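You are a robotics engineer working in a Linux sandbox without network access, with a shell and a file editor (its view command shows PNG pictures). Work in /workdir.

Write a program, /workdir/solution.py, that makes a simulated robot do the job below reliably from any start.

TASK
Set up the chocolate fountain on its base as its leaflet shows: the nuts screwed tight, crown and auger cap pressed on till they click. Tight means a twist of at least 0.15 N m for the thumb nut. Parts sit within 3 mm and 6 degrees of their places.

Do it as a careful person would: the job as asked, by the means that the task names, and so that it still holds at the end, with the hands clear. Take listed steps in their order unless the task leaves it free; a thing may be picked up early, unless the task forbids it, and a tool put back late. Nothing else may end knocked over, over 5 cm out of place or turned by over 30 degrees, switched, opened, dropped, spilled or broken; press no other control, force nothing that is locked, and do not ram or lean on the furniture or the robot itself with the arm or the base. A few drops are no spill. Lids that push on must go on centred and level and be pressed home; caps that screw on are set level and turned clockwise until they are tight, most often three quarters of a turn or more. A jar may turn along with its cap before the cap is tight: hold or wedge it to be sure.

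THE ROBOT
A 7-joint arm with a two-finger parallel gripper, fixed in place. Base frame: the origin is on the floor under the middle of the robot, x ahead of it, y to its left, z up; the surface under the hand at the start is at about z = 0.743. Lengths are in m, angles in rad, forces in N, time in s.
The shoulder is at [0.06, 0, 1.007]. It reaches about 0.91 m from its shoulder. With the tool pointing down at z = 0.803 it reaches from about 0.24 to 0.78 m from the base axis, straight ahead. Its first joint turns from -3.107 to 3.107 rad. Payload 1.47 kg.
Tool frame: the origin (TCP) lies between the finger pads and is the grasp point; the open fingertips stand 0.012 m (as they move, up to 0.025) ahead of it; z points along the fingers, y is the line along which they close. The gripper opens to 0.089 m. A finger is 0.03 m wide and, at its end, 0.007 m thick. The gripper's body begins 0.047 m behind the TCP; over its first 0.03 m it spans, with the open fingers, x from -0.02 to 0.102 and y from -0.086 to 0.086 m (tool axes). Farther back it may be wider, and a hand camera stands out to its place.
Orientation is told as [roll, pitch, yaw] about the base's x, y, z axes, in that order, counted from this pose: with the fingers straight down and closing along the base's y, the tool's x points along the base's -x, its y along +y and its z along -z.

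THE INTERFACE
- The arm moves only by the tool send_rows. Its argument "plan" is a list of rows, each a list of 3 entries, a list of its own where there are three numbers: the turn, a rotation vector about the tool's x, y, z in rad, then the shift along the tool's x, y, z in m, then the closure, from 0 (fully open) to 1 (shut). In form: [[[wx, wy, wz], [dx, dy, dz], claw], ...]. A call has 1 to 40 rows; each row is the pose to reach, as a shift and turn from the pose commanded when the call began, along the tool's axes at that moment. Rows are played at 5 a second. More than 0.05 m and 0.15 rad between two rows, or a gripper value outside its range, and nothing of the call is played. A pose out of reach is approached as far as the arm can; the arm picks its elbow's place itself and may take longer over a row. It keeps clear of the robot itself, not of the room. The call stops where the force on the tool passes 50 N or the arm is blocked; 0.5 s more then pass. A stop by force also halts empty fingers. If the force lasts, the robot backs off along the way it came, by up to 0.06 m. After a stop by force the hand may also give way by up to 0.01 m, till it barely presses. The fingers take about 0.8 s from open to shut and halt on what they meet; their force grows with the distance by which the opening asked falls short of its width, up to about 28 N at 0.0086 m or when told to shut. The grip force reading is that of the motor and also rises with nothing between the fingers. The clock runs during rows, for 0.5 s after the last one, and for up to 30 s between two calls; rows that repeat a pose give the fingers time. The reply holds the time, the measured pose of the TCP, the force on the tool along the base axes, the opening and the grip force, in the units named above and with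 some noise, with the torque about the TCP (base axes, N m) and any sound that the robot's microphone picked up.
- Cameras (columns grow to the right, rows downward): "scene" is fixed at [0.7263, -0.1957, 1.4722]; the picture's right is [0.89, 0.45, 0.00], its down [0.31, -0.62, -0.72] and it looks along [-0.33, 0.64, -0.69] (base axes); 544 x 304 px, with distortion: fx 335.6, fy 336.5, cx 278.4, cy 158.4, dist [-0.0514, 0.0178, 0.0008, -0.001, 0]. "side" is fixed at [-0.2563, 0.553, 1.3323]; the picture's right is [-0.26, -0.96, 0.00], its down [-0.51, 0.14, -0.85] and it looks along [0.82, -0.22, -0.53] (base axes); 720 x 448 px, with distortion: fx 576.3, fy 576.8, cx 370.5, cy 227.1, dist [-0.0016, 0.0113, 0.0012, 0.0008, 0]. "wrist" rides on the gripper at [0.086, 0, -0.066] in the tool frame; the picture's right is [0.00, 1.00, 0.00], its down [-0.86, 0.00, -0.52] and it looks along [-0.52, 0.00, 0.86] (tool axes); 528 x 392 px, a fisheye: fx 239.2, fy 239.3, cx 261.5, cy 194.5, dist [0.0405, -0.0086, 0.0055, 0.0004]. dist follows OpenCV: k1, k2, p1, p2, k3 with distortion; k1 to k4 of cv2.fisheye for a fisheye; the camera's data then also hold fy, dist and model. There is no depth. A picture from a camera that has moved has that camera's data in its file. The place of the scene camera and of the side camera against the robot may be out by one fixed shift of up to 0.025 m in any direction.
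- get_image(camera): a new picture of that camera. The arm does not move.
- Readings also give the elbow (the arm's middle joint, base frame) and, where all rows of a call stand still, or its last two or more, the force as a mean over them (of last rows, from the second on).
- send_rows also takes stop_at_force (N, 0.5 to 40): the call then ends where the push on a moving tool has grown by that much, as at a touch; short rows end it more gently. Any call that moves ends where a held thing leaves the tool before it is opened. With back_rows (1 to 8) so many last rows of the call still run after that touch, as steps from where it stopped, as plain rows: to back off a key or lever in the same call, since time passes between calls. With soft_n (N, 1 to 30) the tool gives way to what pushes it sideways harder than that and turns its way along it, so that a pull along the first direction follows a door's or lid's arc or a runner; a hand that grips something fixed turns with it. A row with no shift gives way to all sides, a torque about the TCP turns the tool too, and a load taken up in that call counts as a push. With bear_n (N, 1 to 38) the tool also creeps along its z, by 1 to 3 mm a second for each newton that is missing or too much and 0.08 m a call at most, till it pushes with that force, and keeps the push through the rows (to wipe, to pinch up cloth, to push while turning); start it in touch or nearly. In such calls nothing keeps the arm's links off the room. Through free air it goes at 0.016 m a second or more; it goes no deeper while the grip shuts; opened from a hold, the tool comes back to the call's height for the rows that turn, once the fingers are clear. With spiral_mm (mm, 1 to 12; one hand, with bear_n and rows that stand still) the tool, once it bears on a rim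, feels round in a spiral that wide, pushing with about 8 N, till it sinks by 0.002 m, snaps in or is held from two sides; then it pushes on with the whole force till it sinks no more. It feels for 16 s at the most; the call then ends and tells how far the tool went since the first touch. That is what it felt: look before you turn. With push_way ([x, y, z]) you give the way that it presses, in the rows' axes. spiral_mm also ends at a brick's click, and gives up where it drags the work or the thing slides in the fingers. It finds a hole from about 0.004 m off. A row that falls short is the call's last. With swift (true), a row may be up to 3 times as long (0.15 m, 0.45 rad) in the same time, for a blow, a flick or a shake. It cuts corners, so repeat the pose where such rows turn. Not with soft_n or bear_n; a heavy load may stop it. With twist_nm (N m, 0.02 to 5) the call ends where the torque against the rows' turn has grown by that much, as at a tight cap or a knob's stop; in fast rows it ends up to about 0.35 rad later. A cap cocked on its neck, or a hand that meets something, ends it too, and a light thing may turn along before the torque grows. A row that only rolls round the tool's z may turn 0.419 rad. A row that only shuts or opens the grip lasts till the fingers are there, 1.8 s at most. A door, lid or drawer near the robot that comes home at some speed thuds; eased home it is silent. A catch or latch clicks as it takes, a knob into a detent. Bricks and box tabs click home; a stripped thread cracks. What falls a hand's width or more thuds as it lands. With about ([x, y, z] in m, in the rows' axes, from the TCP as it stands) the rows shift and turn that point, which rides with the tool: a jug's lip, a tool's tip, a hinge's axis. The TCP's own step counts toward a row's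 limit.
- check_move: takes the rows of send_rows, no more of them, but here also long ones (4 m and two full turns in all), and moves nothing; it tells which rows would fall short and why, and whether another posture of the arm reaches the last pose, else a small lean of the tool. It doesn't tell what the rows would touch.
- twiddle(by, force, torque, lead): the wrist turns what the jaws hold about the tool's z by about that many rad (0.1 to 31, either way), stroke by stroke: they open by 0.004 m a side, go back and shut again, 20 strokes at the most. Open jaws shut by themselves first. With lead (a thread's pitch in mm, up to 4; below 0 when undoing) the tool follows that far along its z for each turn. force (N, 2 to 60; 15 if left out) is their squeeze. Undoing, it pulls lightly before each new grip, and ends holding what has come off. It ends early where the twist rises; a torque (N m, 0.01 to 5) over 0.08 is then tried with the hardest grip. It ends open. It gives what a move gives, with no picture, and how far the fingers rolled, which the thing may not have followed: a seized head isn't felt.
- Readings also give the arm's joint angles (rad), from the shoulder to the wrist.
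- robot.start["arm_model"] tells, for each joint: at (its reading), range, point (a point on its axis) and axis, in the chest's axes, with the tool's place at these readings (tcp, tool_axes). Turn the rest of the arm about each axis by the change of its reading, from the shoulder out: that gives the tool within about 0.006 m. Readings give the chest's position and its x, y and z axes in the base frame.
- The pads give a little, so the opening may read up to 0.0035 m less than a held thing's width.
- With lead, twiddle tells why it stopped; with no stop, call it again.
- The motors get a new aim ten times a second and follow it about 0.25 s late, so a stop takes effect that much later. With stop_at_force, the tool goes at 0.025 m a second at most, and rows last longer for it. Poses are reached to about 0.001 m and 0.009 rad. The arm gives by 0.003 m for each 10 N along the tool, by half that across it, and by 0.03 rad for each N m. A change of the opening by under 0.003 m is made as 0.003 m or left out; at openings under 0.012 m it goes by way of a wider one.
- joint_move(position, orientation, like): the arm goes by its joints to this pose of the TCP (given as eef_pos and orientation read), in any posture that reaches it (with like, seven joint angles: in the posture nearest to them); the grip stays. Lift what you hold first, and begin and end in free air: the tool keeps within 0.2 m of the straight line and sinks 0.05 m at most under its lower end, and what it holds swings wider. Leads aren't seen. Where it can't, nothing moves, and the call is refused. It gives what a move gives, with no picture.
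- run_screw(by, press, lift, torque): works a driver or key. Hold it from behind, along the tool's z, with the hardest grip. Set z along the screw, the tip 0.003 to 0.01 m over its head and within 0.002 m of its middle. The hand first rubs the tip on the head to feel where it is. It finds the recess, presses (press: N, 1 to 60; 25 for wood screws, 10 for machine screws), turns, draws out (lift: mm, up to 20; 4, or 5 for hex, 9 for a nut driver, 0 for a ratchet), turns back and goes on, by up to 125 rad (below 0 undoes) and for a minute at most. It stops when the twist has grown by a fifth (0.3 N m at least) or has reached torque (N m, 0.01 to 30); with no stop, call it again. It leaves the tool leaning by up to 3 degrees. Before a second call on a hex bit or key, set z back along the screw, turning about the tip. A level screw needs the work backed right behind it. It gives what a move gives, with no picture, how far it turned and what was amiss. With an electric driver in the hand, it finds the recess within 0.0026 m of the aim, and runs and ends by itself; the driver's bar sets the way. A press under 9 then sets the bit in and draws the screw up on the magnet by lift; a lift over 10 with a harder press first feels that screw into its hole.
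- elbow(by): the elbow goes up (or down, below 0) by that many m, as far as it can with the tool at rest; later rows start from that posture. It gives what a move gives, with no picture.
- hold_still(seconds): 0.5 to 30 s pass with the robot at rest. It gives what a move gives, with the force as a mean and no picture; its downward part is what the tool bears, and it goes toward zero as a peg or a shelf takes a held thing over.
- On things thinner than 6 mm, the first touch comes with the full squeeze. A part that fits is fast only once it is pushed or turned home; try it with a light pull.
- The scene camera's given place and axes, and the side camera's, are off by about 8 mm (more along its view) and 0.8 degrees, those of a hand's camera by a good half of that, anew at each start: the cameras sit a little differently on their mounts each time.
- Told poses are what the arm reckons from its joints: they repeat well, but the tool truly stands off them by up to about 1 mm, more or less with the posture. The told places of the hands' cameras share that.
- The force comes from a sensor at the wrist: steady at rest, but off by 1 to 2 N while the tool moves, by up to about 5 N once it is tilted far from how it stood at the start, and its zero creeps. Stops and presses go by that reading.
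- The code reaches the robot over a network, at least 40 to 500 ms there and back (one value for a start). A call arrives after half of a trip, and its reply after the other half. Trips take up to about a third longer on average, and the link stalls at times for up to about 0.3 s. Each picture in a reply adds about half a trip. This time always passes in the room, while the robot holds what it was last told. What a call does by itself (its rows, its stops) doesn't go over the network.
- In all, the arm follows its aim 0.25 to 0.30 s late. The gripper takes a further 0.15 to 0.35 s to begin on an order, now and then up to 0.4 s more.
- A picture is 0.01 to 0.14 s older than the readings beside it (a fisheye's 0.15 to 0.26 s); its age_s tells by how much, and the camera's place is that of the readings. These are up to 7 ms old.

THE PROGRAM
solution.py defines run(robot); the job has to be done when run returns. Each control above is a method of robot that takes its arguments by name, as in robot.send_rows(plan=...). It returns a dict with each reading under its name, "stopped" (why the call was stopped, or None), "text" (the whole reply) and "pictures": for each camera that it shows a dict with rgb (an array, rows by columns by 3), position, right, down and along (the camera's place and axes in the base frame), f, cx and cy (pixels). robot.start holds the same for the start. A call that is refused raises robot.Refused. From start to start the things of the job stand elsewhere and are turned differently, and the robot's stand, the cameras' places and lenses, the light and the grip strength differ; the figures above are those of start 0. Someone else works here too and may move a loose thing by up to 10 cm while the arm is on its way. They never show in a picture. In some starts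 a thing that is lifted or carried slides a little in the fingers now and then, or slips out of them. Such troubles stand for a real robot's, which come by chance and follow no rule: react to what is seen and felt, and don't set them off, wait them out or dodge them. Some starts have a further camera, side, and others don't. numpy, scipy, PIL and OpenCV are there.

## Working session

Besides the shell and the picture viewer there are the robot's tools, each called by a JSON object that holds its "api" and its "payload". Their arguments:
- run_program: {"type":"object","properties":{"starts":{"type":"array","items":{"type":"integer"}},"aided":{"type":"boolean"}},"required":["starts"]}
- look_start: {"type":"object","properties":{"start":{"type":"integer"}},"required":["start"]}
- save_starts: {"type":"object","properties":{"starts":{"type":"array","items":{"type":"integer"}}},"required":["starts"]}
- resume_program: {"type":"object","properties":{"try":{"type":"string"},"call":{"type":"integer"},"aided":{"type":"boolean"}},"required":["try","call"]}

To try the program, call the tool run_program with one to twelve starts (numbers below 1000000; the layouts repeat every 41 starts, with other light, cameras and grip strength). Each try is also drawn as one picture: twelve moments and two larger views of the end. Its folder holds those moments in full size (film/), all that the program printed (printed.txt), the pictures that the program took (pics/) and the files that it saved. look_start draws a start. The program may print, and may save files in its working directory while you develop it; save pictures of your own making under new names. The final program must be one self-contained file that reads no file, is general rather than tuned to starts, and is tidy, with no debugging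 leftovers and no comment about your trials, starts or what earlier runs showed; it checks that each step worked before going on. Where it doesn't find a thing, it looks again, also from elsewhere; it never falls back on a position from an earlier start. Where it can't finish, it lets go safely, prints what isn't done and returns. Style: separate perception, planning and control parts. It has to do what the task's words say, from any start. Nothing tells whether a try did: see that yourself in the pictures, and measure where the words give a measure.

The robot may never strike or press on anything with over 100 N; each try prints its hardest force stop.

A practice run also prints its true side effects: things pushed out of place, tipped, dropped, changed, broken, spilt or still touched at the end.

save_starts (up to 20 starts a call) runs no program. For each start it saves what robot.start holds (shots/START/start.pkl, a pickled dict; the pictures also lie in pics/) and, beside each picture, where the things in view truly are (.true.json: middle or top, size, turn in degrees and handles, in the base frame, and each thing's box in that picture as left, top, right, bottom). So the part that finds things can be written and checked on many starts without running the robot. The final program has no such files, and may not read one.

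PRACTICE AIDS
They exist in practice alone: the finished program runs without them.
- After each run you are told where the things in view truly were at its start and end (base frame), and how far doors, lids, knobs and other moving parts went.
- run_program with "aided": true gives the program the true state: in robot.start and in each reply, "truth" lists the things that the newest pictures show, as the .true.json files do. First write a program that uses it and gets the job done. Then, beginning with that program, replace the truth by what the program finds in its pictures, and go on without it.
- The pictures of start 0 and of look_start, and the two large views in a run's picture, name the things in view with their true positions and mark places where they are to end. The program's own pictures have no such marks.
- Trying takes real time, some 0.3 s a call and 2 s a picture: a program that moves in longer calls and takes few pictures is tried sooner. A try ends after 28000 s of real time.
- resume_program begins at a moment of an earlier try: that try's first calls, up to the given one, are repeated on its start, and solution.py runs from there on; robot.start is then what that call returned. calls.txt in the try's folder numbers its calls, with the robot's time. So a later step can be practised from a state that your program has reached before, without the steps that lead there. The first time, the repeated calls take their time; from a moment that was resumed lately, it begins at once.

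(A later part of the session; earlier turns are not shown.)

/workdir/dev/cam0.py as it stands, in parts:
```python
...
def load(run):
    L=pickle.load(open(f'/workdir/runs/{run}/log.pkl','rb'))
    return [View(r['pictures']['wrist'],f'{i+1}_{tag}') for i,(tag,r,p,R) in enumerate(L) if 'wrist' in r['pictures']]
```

View /workdir/tmp/a.png

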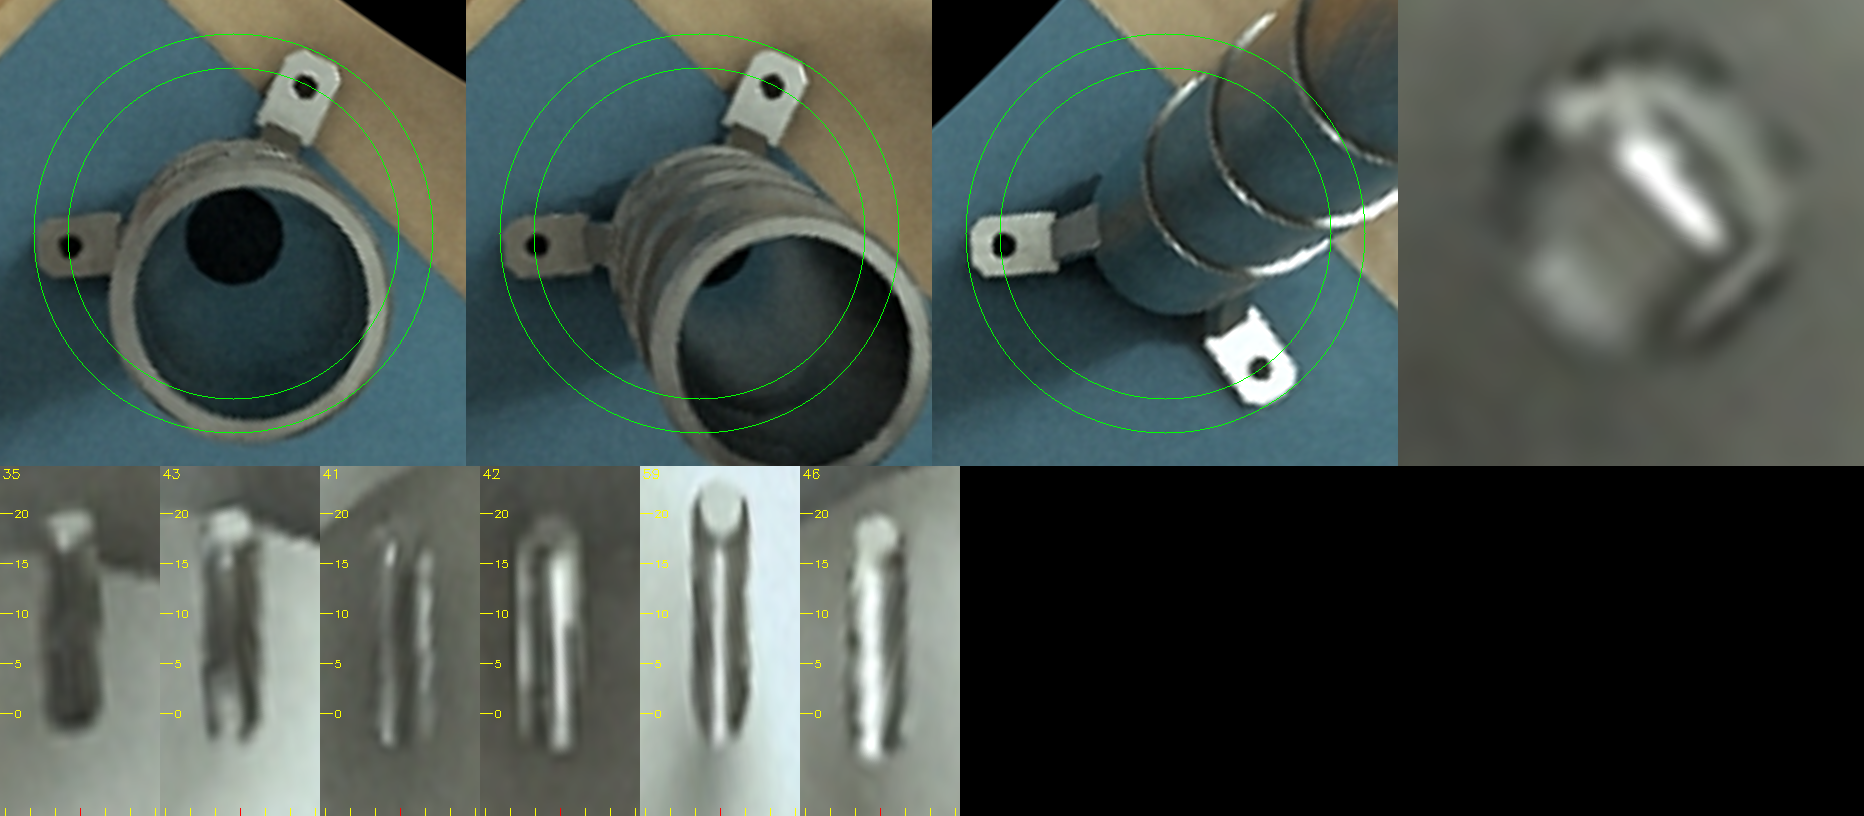

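View /workdir/tmp/b.png

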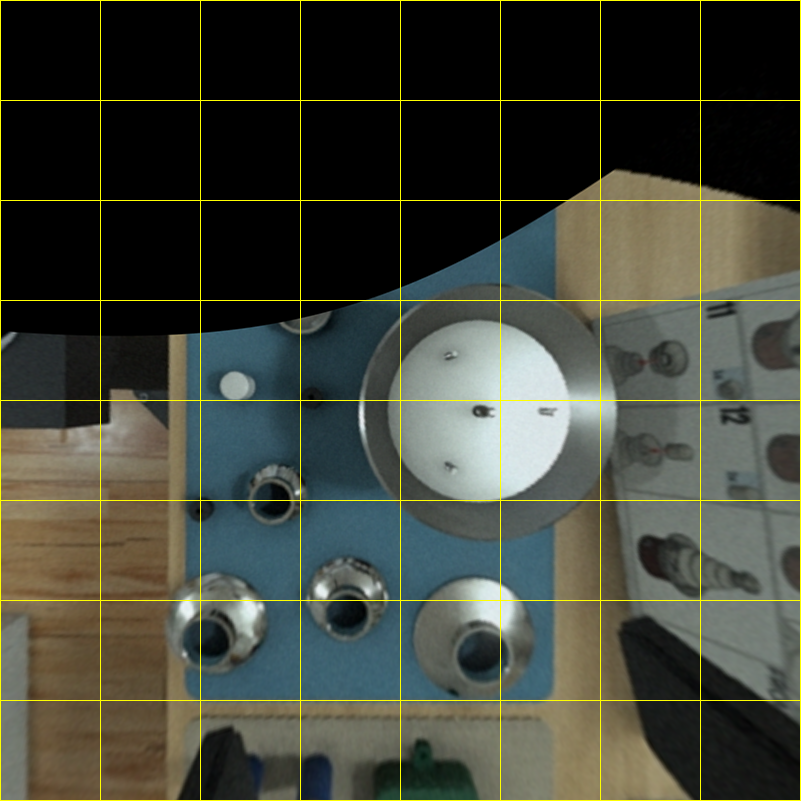

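```bash
cd /workdir && ls -la . dev tmp runs | head -150
```

```text
.:
total 48
drwxr-xr-x  8 agent agent 4096 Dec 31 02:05 .
drwxr-xr-x 22 root  root  4096 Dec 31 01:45 ..
drwxr-xr-x  2 agent agent 4096 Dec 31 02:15 dev
-rw-r--r--  1 agent agent  877 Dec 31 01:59 mont.py
drwxr-xr-x  2 agent agent 4096 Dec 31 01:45 pics
drwxr-xr-x  8 agent agent 4096 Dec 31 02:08 runs
drwxr-xr-x 32 agent agent 4096 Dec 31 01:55 shots
-rw-r--r--  1 agent agent 3148 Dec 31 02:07 solution.py
drwxr-xr-x  3 agent agent 4096 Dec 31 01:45 start0
drwxr-xr-x  2 agent agent 4096 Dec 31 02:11 tmp
-rw-r--r--  1 agent agent  265 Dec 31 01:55 up.py

dev:
total 44
drwxr-xr-x 2 agent agent 4096 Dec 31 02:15 .
drwxr-xr-x 8 agent agent 4096 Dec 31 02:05 ..
-rw-r--r-- 1 agent agent 1732 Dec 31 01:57 base0.py
-rw-r--r-- 1 agent agent 1550 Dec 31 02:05 cal0.py
-rw-r--r-- 1 agent agent 1737 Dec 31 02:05 cam0.py
-rw-r--r-- 1 agent agent 1687 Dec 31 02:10 circ0.py
-rw-r--r-- 1 agent agent 2701 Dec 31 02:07 fing0.py
-rw-r--r-- 1 agent agent 1285 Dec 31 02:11 t1.py
-rw-r--r-- 1 agent agent 2530 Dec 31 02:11 t2.py
-rw-r--r-- 1 agent agent 2170 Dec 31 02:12 t3.py
-rw-r--r-- 1 agent agent 1805 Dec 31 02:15 t4.py

runs:
total 32
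drwxr-xr-x 8 agent agent 4096 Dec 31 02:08 .
drwxr-xr-x 8 agent agent 4096 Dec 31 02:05 ..
drwxr-xr-x 3 agent agent 4096 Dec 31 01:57 003_start4
drwxr-xr-x 4 agent agent 4096 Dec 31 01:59 004_start0
drwxr-xr-x 4 agent agent 4096 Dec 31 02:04 005_start0
drwxr-xr-x 4 agent agent 4096 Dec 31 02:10 006_start0
drwxr-xr-x 4 agent agent 4096 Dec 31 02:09 006_start18
drwxr-xr-x 4 agent agent 4096 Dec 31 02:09 006_start4

tmp:
total 15132
drwxr-xr-x 2 agent agent    4096 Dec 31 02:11 .
drwxr-xr-x 8 agent agent    4096 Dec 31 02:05 ..
-rw-r--r-- 1 agent agent 1163492 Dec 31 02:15 a.png
-rw-r--r-- 1 agent agent  551778 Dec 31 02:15 b.png
-rw-r--r-- 1 agent agent 3150905 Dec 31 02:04 c.png
-rw-r--r-- 1 agent agent 3212255 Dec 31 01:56 m_scene.png
-rw-r--r-- 1 agent agent 3199029 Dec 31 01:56 m_side.png
-rw-r--r-- 1 agent agent 4175909 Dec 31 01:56 m_wrist.png
-rw-r--r-- 1 agent agent     208 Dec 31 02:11 q_006_start0.npy
-rw-r--r-- 1 agent agent     208 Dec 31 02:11 q_006_start18.npy
-rw-r--r-- 1 agent agent     208 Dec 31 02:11 q_006_start4.npy
-rw-r--r-- 1 agent agent     176 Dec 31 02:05 x0.npy
```

```bash
cd /workdir && cat dev/base0.py dev/cam0.py dev/fing0.py dev/circ0.py mont.py up.py
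```

```text
import numpy as np, cv2, pickle, time
from scipy.spatial.transform import Rotation as Rot
R0=np.diag([-1.,1,-1])
def rz(a): return Rot.from_rotvec([0,0,a]).as_matrix()
def tool(yaw,lean=0.):
    return rz(yaw)@R0@Rot.from_rotvec([0,lean,0]).as_matrix()
class Arm:
    def __init__(s,robot):
        s.r=robot; s.take(robot.start); s.claw=0.; s.log=[]; s.truth={}
    def take(s,rep):
        s.rep=rep; s.p=np.array(rep['eef_pos']); s.R=Rot.from_euler('xyz',rep['orientation']).as_matrix()@R0
        return rep
    def rows(s,p,R,claw=None,step=0.04,turn=0.12,hold=0):
        claw=s.claw if claw is None else claw
        d=s.R.T@(np.array(p)-s.p); w=Rot.from_matrix(s.R.T@R).as_rotvec()
        n=int(max(1,np.ceil(np.linalg.norm(d)/step),np.ceil(np.linalg.norm(w)/turn)))
        rows=[[list(w*k/n),list(d*k/n),claw] for k in range(1,n+1)]
        return rows+[rows[-1]]*hold
    def move(s,p,R=None,claw=None,step=0.04,turn=0.12,hold=0,**kw):
        R=s.R if R is None else R
        rows=s.rows(p,R,claw,step,turn,hold)
        if claw is not None: s.claw=claw
        t=time.time()
        rep=s.take(s.r.send_rows(plan=rows[:40],**kw))
        print('move',np.round(p,4),'->',rep['eef_pos'],rep['orientation'],rep['stopped'],'F',rep['wrist_force'],'T',rep['torque'],'w',rep['gripper_width'],rep['grip_force'],'j',rep['joint angles'],list(rep.get('pictures',{})),'%.1f'%(time.time()-t),'t',rep['time_s'])
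        return rep
    def snap(s,tag,cam='wrist'):
        rep=s.r.get_image(camera=cam)
        s.log.append((tag,rep,s.p.copy(),s.R.copy()))
        cv2.imwrite(f'x_{len(s.log):03d}_{tag}.png',rep['pictures'][cam]['rgb'][...,::-1])
        return rep
    def dump(s):
        pickle.dump(s.log,open('log.pkl','wb'))
import numpy as np, cv2, pickle
from scipy.spatial.transform import Rotation as Rot
from scipy.optimize import least_squares
class View:
    def __init__(s,pic,tag=''):
        s.tag=tag; s.rgb=pic['rgb']; s.p0=np.array(pic['position'],float)
        R=np.c_[pic['right'],pic['down'],pic['along']]; u,_,vt=np.linalg.svd(R); s.R0=u@vt
        s.f=np.array([pic['f'],pic['fy']]); s.c=np.array([pic['cx'],pic['cy']]); s.k=np.array(pic['dist'])
        s.set(np.zeros(6))
    def set(s,x):
        s.p=s.p0+s.R0@x[:3]; s.R=s.R0@Rot.from_rotvec(x[3:6]).as_matrix()
    def proj(s,P):
        q=(np.asarray(P)-s.p)@s.R; r=np.hypot(q[...,0],q[...,1])+1e-12; t=np.arctan2(r,q[...,2]); t2=t*t; k=s.k
        d=t*(1+t2*(k[0]+t2*(k[1]+t2*(k[2]+t2*k[3]))))
        return q[...,:2]*(d/r)[...,None]*s.f+s.c
    def cray(s,uv):
        m=(np.asarray(uv,float)-s.c)/s.f; d=np.hypot(m[...,0],m[...,1])+1e-12; t=d.copy(); k=s.k
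        for _ in range(8):
            t2=t*t; t=d/(1+t2*(k[0]+t2*(k[1]+t2*(k[2]+t2*k[3]))))
        return np.concatenate([m*(np.sin(t)/d)[...,None],np.cos(t)[...,None]],-1)
    def ray(s,uv): return s.cray(uv)@s.R.T
    def onz(s,uv,z):
        r=s.ray(uv); return s.p+r*((z-s.p[2])/r[...,2])[...,None]
    def sample(s,P,im=None):
        uv=s.proj(P).astype(np.float32)
        return cv2.remap(s.rgb if im is None else im,uv[...,0],uv[...,1],cv2.INTER_CUBIC)
    def ortho(s,c,z,half,res):
        g=np.arange(-half,half+res/2,res); X,Y=np.meshgrid(c[0]+g,c[1]-g)
        return s.sample(np.stack([X,Y,np.full_like(X,z)],-1))
def load(run):
    L=pickle.load(open(f'/workdir/runs/{run}/log.pkl','rb'))
    return [View(r['pictures']['wrist'],f'{i+1}_{tag}') for i,(tag,r,p,R) in enumerate(L) if 'wrist' in r['pictures']]
import sys; sys.path.insert(0,'/workdir/dev')
from cam0 import *
from scipy.ndimage import gaussian_filter1d
R0=np.diag([-1.,1,-1])
GAM=[1.0]
def tipz(w):
    s=0.035465-(0.0889-w)/2
    return 0.0121+np.sqrt(0.055**2-s*s)-0.042039
def toolview(pic,p,R):
    v=View(pic); v.p0=np.array([0.0864,0,-0.0669]); a=np.arcsin(0.51693); v.R0=np.array([[0,-np.cos(a),-np.sin(a)],[1,0,0],[0,-np.sin(a),np.cos(a)]]); v.set(np.zeros(6)); return v
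def model(m,w):
    # m: pad half width, pad tip back, plate half width, plate thickness, tip corner back, palm x, palm z, pad face offset
    g=w/2+m[7]; t=tipz(w); P=[];T=[];N=[];K=[]
    def line(a,b,n,out,k):
        a=np.array(a);b=np.array(b)
        for u in np.linspace(0,1,n): P.append(a+(b-a)*u); T.append((b-a)/np.linalg.norm(b-a)); N.append(out); K.append(k)
    for s in (-1,1):
        if w>0.03:
            line([-0.010,s*g,t-m[1]],[0.010,s*g,t-m[1]],12,[0,-s,1],0)
            line([-m[0],s*g,t-0.006],[-m[0],s*g,t-0.034],14,[-1,-s,0],1)
        line([m[2],s*(g+m[3]),t-0.004],[m[2],s*(g+m[3]),t-0.012],8,[1,s,0],2)
        line([0.015,s*(g+0.0032),t-m[4]],[0.015,s*(g+0.0055),t-m[4]],3,[1,0,1],3)
    line([m[5],-0.016,m[6]],[m[5],0.016,m[6]],16,[0,0,1],4)
    return np.array(P),np.array(T),np.array(N,float),np.array(K)
def find(v,P,T,N,K,reach):
    uv=v.proj(P); t=v.proj(P+1e-4*T)-uv; t/=np.linalg.norm(t,axis=1)[:,None]; n=np.c_[t[:,1],-t[:,0]]
    n*=np.sign(((v.proj(P+1e-4*N)-uv)*n).sum(1))[:,None]
    s=np.arange(-reach-2,reach+2.01,0.25); im=(255*(v.rgb/255.)**GAM[0]).astype(np.float32)
    pr=0
    for k in (-0.7,0,0.7):
        q=(uv[:,None]+s[None,:,None]*n[:,None]+k*t[:,None]).astype(np.float32)
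        pr=pr+cv2.remap(im,q[...,0],q[...,1],cv2.INTER_CUBIC)/3
    d=gaussian_filter1d(pr,2.5,axis=1,order=1)*4
    g=np.where((K==4)[:,None],np.linalg.norm(d,axis=2)/1.7,d.mean(2))
    g[:,:8]=-99; g[:,-8:]=-99
    i=np.clip(g.argmax(1),9,len(s)-10); r=np.arange(len(P)); a,b,c=g[r,i-1],g[r,i],g[r,i+1]
    off=s[i]+0.25*np.clip(0.5*(a-c)/(a-2*b+c-1e-9),-1,1)
    return uv+off[:,None]*n,n,(b>3)&(b>=a)&(b>=c)
m0=np.array([0.015,0.001,0.016,0.007,0.0,0.020,-0.047,0.0])
def fit(views,m,x=np.zeros(7),reaches=(12,12,6,3,2,2)):
    for reach in reaches:
        obs=[]
        for v,w in views:
            v.set(x); P,T,N,K=model(m,w); e,n,ok=find(v,P,T,N,K,reach); obs.append((v,w,P,e,n,ok,K))
        def f(x):
            o=[]
            for v,w,P,e,n,ok,K in obs:
                v.set(x); o.append((((v.proj(P)-e)*n).sum(1)+x[6]*(K<4))[ok])
            return np.r_[np.concatenate(o),x[:3]/0.004*.2,x[3:6]/0.008*.2,x[6]]
        x=least_squares(f,x,loss='cauchy',f_scale=reach/8,x_scale=[1e-3]*6+[.3]).x
    return x,obs,f(x)
from fing0 import *
np.set_printoptions(suppress=True,linewidth=200)
PC=np.array([0.0864,0,-0.0669]); _a=np.arcsin(0.51693); RC=np.array([[0,-np.cos(_a),-np.sin(_a)],[1,0,0],[0,-np.sin(_a),np.cos(_a)]])
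def free(uv):
    x,y=uv[...,0],uv[...,1]
    return (np.hypot(x-261,y-194)<255)&(y>4)&(y<350)&(x>4)&(x<523)&~((y>232)&((x<188)|(x>343)))
def edges(v,P,T,reach,thr=2.5,gam=1.5):
    uv=v.proj(P); t=v.proj(P+1e-4*T)-uv; t/=np.linalg.norm(t,axis=1)[:,None]; n=np.c_[t[:,1],-t[:,0]]
    s=np.arange(-reach-2,reach+2.01,0.25); im=(255*(v.rgb/255.)**gam).astype(np.float32); pr=0
    for k in (-1.5,-0.75,0,0.75,1.5):
        q=(uv[:,None]+s[None,:,None]*n[:,None]+k*t[:,None]).astype(np.float32)
        pr=pr+cv2.remap(im,q[...,0],q[...,1],cv2.INTER_CUBIC)/5
    g=np.linalg.norm(gaussian_filter1d(pr,2.5,axis=1,order=1)*4,axis=2)/1.7
    h=g.copy(); h[:,:8]=-99; h[:,-8:]=-99
    i=h.argmax(1); r=np.arange(len(P)); a,b,c=g[r,i-1],g[r,i],g[r,i+1]
    off=s[i]+0.25*np.clip(0.5*(a-c)/(a-2*b+c-1e-9),-1,1)
    return uv+off[:,None]*n,n,(b>thr)&(b>=a)&(b>=c)&free(uv)
def ring(r,z,n=120):
    a=np.arange(n)*2*np.pi/n
    return np.c_[r*np.cos(a),r*np.sin(a),np.full(n,z)],np.c_[-np.sin(a),np.cos(a),0*a]
def polar(v,c,z,r0,r1,n=360,res=0.0001):
    a=np.arange(n)*2*np.pi/n; r=np.arange(r0,r1,res)
    return v.sample(np.stack([c[0]+r[:,None]*np.cos(a),c[1]+r[:,None]*np.sin(a),np.full((len(r),n),z)],-1))
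def draw(v,P,s=3,box=None,im=None,col=(0,255,0)):
    if im is None: im=cv2.resize(v.rgb[...,::-1],None,fx=s,fy=s,interpolation=cv2.INTER_CUBIC)
    for u in (v.proj(P) if P.shape[1]==3 else P): cv2.circle(im,tuple(np.int32(((u+.5)*s-.5)*16)),14,col,-1,cv2.LINE_AA,4)
    return im
import sys, cv2, numpy as np
# mont.py out cols scale [crop=x0,y0,x1,y1] [rot] files...
out,cols,s=sys.argv[1],int(sys.argv[2]),float(sys.argv[3]); fs=sys.argv[4:]
crop=None; rot=False
if fs[0].startswith('crop='): crop=list(map(int,fs[0][5:].split(','))); fs=fs[1:]
if fs[0]=='rot': rot=True; fs=fs[1:]
ims=[]
for f in fs:
    im=cv2.imread(f)
    if crop: im=im[crop[1]:crop[3],crop[0]:crop[2]]
    if rot: im=im[::-1,::-1]
    im=cv2.resize(im,None,fx=s,fy=s,interpolation=cv2.INTER_CUBIC if s>=1 else cv2.INTER_AREA)
    cv2.putText(im,f.split('/')[-1][:-4][:28],(3,14),0,0.45,(0,255,255),1); ims.append(im)
H=max(i.shape[0] for i in ims); W=max(i.shape[1] for i in ims)
ims=[cv2.copyMakeBorder(i,0,H-i.shape[0],0,W-i.shape[1],0) for i in ims]
while len(ims)%cols: ims.append(ims[0]*0)
cv2.imwrite(out,np.vstack([np.hstack(ims[i:i+cols]) for i in range(0,len(ims),cols)]))
import sys, cv2
# up.py src dst scale [x0 y0 x1 y1]
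im=cv2.imread(sys.argv[1]); s=float(sys.argv[3])
if len(sys.argv)>4:
    x0,y0,x1,y1=map(int,sys.argv[4:8]); im=im[y0:y1,x0:x1]
cv2.imwrite(sys.argv[2],cv2.resize(im,None,fx=s,fy=s,interpolation=cv2.INTER_CUBIC))
```

View /workdir/start0/pics/000_scene.png

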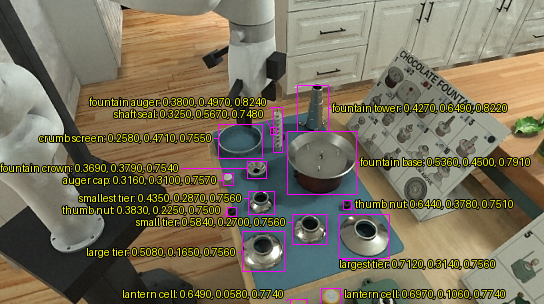

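View /workdir/start0/pics/000_wrist.png

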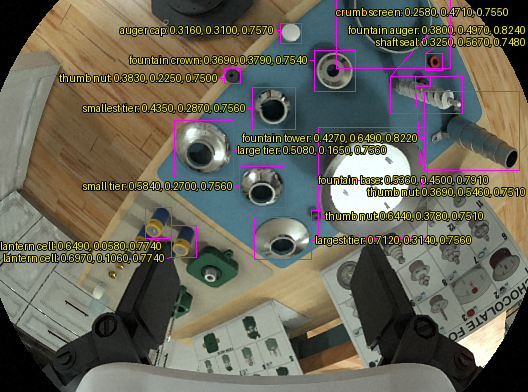

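```bash
cd /workdir && cat shots/4/pics/000_scene.true.json 2>/dev/null | head -c 5000; ls shots/4 shots/4/pics runs/005_start0 runs/004_start0; cat solution.py; python3 -c "
import pickle
s=pickle.load(open('shots/4/start.pkl','rb'))
print(s.keys()); print(s['arm_model']); print(s['text'])"
```

```text
{"time_s": 0.0, "things": [{"name": "fountain base", "centre": [0.55, -0.107, 0.791], "size": [0.188, 0.188, 0.097], "yaw": -90.0, "tilt": 0, "foot_top_z": [0.743, 0.84], "box": [244, 123, 317, 188]}, {"name": "shaft seal", "centre": [0.505, 0.126, 0.748], "size": [0.022, 0.022, 0.01], "yaw": -178.0, "tilt": 0, "foot_top_z": [0.743, 0.753], "box": [215, 220, 224, 230]}, {"name": "fountain auger", "centre": [0.47, 0.033, 0.824], "size": [0.026, 0.026, 0.162], "yaw": -90.0, "tilt": 0, "foot_top_z": [0.743, 0.905], "box": [250, 170, 263, 217]}, {"name": "fountain tower", "centre": [0.644, 0.137, 0.821], "size": [0.107, 0.094, 0.158], "yaw": -75.0, "tilt": 3, "foot_top_z": [0.74, 0.902], "box": [170, 147, 212, 215]}, {"name": "crumb screen", "centre": [0.365, 0.111, 0.755], "size": [0.139, 0.139, 0.024], "yaw": -90.0, "tilt": 0, "foot_top_z": [0.743, 0.767], "box": [228, 230, 291, 291]}, {"name": "largest tier", "centre": [0.573, -0.335, 0.756], "size": [0.122, 0.122, 0.027], "yaw": -90.0, "tilt": 0, "foot_top_z": [0.743, 0.77], "box": [312, 116, 351, 144]}, {"name": "large tier", "centre": [0.318, -0.324, 0.756], "size": [0.104, 0.104, 0.027], "yaw": 94.0, "tilt": 0, "foot_top_z": [0.743, 0.77], "box": [377, 165, 415, 195]}, {"name": "small tier", "centre": [0.448, -0.298, 0.756], "size": [0.086, 0.086, 0.027], "yaw": -93.0, "tilt": 0, "foot_top_z": [0.743, 0.77], "box": [339, 146, 369, 169]}, {"name": "smallest tier", "centre": [0.378, -0.193, 0.756], "size": [0.07, 0.07,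 0.027], "yaw": -99.0, "tilt": 0, "foot_top_z": [0.743, 0.77], "box": [334, 178, 360, 202]}, {"name": "thumb nut", "centre": [0.544, 0.074, 0.751], "size": [0.022, 0.022, 0.016], "yaw": 97.0, "tilt": 0, "foot_top_z": [0.743, 0.759], "box": [223, 198, 232, 207]}, {"name": "thumb nut", "centre": [0.306, -0.206, 0.751], "size": [0.022, 0.022, 0.016], "yaw": 32.0, "tilt": 0, "foot_top_z": [0.743, 0.759], "box": [367, 198, 377, 208]}, {"name": "thumb nut", "centre": [0.412, -0.097, 0.751], "size": [0.022, 0.022, 0.016], "yaw": -77.0, "tilt": 0, "foot_top_z": [0.743, 0.759], "box": [307, 195, 317, 204]}, {"name": "fountain crown", "centre": [0.404, -0.009, 0.754], "size": [0.056, 0.056, 0.022], "yaw": -67.0, "tilt": 0, "foot_top_z": [0.743, 0.765], "box": [277, 208, 300, 229]}, {"name": "auger cap", "centre": [0.342, -0.087, 0.757], "size": [0.026, 0.026, 0.028], "yaw": 64.0, "tilt": 0, "foot_top_z": [0.743, 0.771], "box": [323, 211, 334, 225]}, {"name": "lantern cell", "centre": [0.418, -0.468, 0.774], "size": [0.033, 0.033, 0.061], "yaw": -90.0, "tilt": 0, "foot_top_z": [0.743, 0.804], "box": [393, 119, 409, 141]}, {"name": "lantern cell", "centre": [0.35, -0.468, 0.774], "size": [0.033, 0.033, 0.061], "yaw": -90.0, "tilt": 0, "foot_top_z": [0.743, 0.804], "box": [412, 130, 429, 153]}]}runs/004_start0:
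calls.txt
film
film.png
log.pkl
pics
printed.txt
solution.py
x_001_base.png
x_002_base.png
x_003_base.png
x_004_base.png
x_005_base.png
x_006_side.png
x_007_base.png
x_008_leaf.png
x_009_leaf.png
x_010_leaf.png
x_011_leaf.png
x_012_leaf.png
x_013_leaf.png

runs/005_start0:
calls.txt
film
film.png
log.pkl
pics
printed.txt
solution.py
x_001_grip.png
x_002_grip.png
x_003_grip.png
x_004_grip.png
x_005_grip.png
x_006_grip.png
x_007_fing.png
x_008_fing.png
x_009_fing.png
x_010_fing.png
x_011_fing.png
x_012_fountain_tower.png
x_013_fountain_tower.png
x_014_fountain_tower.png
x_015_fountain_tower.png
x_016_fountain_tower.png
x_017_fountain_tower.png
x_018_fountain_tower.png
x_019_fountain_auger.png
x_020_fountain_auger.png
x_021_fountain_auger.png
x_022_fountain_auger.png
x_023_fountain_auger.png
x_024_fountain_auger.png
x_025_crumb_screen.png
x_026_crumb_screen.png
x_027_shaft_seal.png
x_028_shaft_seal.png
x_029_shaft_seal.png
x_030_auger_cap.png
x_031_auger_cap.png
x_032_fountain_crown.png
x_033_fountain_crown.png
x_034_thumb_nut11.png
x_035_thumb_nut11.png
x_036_smallest_tier.png
x_037_smallest_tier.png
x_038_large_tier.png
x_039_large_tier.png
x_040_small_tier.png
x_041_small_tier.png
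x_042_largest_tier.png
x_043_largest_tier.png

shots/4:
pics
start.pkl

shots/4/pics:
000_scene.json
000_scene.png
000_scene.true.json
000_side.json
000_side.png
000_side.true.json
000_wrist.json
000_wrist.png
000_wrist.true.json
import numpy as np, cv2, pickle, time
from scipy.spatial.transform import Rotation as Rot
R0=np.diag([-1.,1,-1])
def rz(a): return Rot.from_rotvec([0,0,a]).as_matrix()
def tool(yaw,lean=0.):
    return rz(yaw)@R0@Rot.from_rotvec([0,lean,0]).as_matrix()
class Arm:
    def __init__(s,robot):
        s.r=robot; s.take(robot.start); s.claw=0.; s.log=[]; s.truth={}
    def take(s,rep):
        s.rep=rep; s.p=np.array(rep['eef_pos']); s.R=Rot.from_euler('xyz',rep['orientation']).as_matrix()@R0
        return rep
    def rows(s,p,R,claw=None,step=0.04,turn=0.12,hold=0):
        claw=s.claw if claw is None else claw
        d=s.R.T@(np.array(p)-s.p); w=Rot.from_matrix(s.R.T@R).as_rotvec()
        n=int(max(1,np.ceil(np.linalg.norm(d)/step),np.ceil(np.linalg.norm(w)/turn)))
        rows=[[list(w*k/n),list(d*k/n),claw] for k in range(1,n+1)]
        return rows+[rows[-1]]*hold
    def move(s,p,R=None,claw=None,step=0.04,turn=0.12,hold=0,**kw):
        R=s.R if R is None else R
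        rows=s.rows(p,R,claw,step,turn,hold)
        if claw is not None: s.claw=claw
        t=time.time()
        rep=s.take(s.r.send_rows(plan=rows[:40],**kw))
        print('move',np.round(p,4),'->',rep['eef_pos'],rep['orientation'],rep['stopped'],'F',rep['wrist_force'],'T',rep['torque'],'w',rep['gripper_width'],rep['grip_force'],'j',rep['joint angles'],list(rep.get('pictures',{})),'%.1f'%(time.time()-t),'t',rep['time_s'])
        return rep
    def snap(s,tag,cam='wrist'):
        rep=s.r.get_image(camera=cam)
        s.log.append((tag,rep,s.p.copy(),s.R.copy()))
        cv2.imwrite(f'x_{len(s.log):03d}_{tag}.png',rep['pictures'][cam]['rgb'][...,::-1])
        return rep
    def dump(s):
        pickle.dump(s.log,open('log.pkl','wb'))
def run(robot):
    a=Arm(robot)
    T={t['name']:t for t in robot.start['truth']}
    b=np.array(T['fountain base']['centre']); az=np.arctan2(b[1],b[0]-0.06)
    a.move([a.p[0],a.p[1],1.02],tool(az-1.0))
    a.move([b[0],b[1],1.0],tool(az-1.2),hold=2); a.snap('base')
    for z,dy,lean,d in [(0.95,-0.5,0,0),(0.88,-0.5,0,0),(0.88,-1.5,0,0),(0.88,-2.3,0,0),(0.88,-3.14,0,0),(0.90,-3.14,0.4,0),(0.90,-3.14,0.8,0),(0.98,-3.14,0.8,0),(0.95,-3.14,0,0.06),(0.88,-4,0,0),(0.88,-4.8,0,0),(0.88,-5.7,0,0),(0.9,-5.7,-0.4,0),(0.92,-4.8,0,0.05),(0.98,-4.8,0,0.05),(0.95,-3.14,0,0),(0.92,-1.5,0,0.05),(0.98,-1.5,0,0.05)]:
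        yaw=az+dy; q=b[:2]+d*np.array([np.cos(yaw),np.sin(yaw)])
        a.move([q[0],q[1],z],tool(yaw,lean),hold=3); a.snap('base')
        r=robot.send_rows(plan=[[[0,0,0],[0,0,0],a.claw]]); print('   still',r['eef_pos'],r['orientation']); a.log[-1][1]['after']=r; a.take(r)
    for claw in (0.25,0.5,0.75,0):
        a.move(a.p,claw=claw,hold=5); a.snap('fing')
    if b[1]>0.44:
      for k in range(6):
        r=robot.send_rows(plan=[[[0,0,0],[0.0002,0,0],0]]); print('   small x',r['eef_pos'],r['orientation'])
      for k in range(4):
        r=robot.send_rows(plan=[[[0,0,0],[0.0,0.001,0],0]]); print('   small y',r['eef_pos'],r['orientation'])
      for k in range(6):
        r=robot.send_rows(plan=[[[0,0,0],[0.0,0.0,0.02*(-1)**k],0]]); print('   z',r['eef_pos'],r['orientation'])
    a.dump()
dict_keys(['stopped', 'text', 'time_s', 'eef_pos', 'orientation', 'wrist_force', 'torque', 'gripper_width', 'grip_force', 'joint angles', 'elbow', 'chest position', 'chest axes', 'pictures', 'arm_model'])
{'at': [-0.70092, -0.22707, 0.08657, 2.06944, 0.01955, 1.29887, 2.51938], 'range': [[-3.05433, 3.05433], [-2.02458, 2.05949], [-3.05433, 3.05433], [-0.05236, 3.15905], [-3.05433, 3.05433], [-1.65806, 3.10669], [-3.05433, 3.05433]], 'point': [[0.06, 0.0, 0.0], [0.06, 0.0, 0.0], [0.0096, 0.0425, 0.2855], [0.0515, 0.0131, 0.2973], [0.3374, -0.1899, 0.2798], [0.3374, -0.1899, 0.2798], [0.3991, -0.2342, 0.1827]], 'axis': [[0.0, 0.0, 1.0], [0.6449, 0.7643, 0.0], [-0.172, 0.1451, 0.9743], [0.5781, 0.8157, -0.0194], [0.7828, -0.5612, -0.269], [0.5825, 0.8128, -0.0005], [-0.0007, -0.0001, -1.0]], 'slides': [False, False, False, False, False, False, False], 'tcp': [0.399, -0.2343, 0.0329], 'tool_axes': [[-1.0, -0.0004, 0.0007], [-0.0004, 1.0, -0.0001], [-0.0007, -0.0001, -1.0]]}
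time_s: 0.0
eef_pos: [0.3989, -0.2343, 1.0398]
orientation: [0.0, 0.0, 0.0]
wrist_force: [0.0, 0.0, 0.0]
torque: [0.0, 0.0, 0.0]
gripper_width: 0.0888
grip_force: 0.0
joint angles: [-0.702, -0.227, 0.087, 2.07, 0.019, 1.299, 2.519]
elbow: [0.0511, 0.0129, 1.304]
chest position: [-0.0, -0.0001, 1.0068]
chest axes: [[1.0, 0.0, 0.0], [0.0, 1.0, 0.0], [0.0, 0.0, 1.0]]
```

```bash
cd /workdir && python3 mont.py tmp/a.png 4 0.85 runs/005_start0/x_0{12,14,16,18,19,22,25,27,30,32,34,42}_*.png && python3 mont.py tmp/b.png 3 1.0 runs/004_start0/x_00{1,3,5,7,9}_*.png runs/004_start0/x_011*.png
```

```text
(no output)
```

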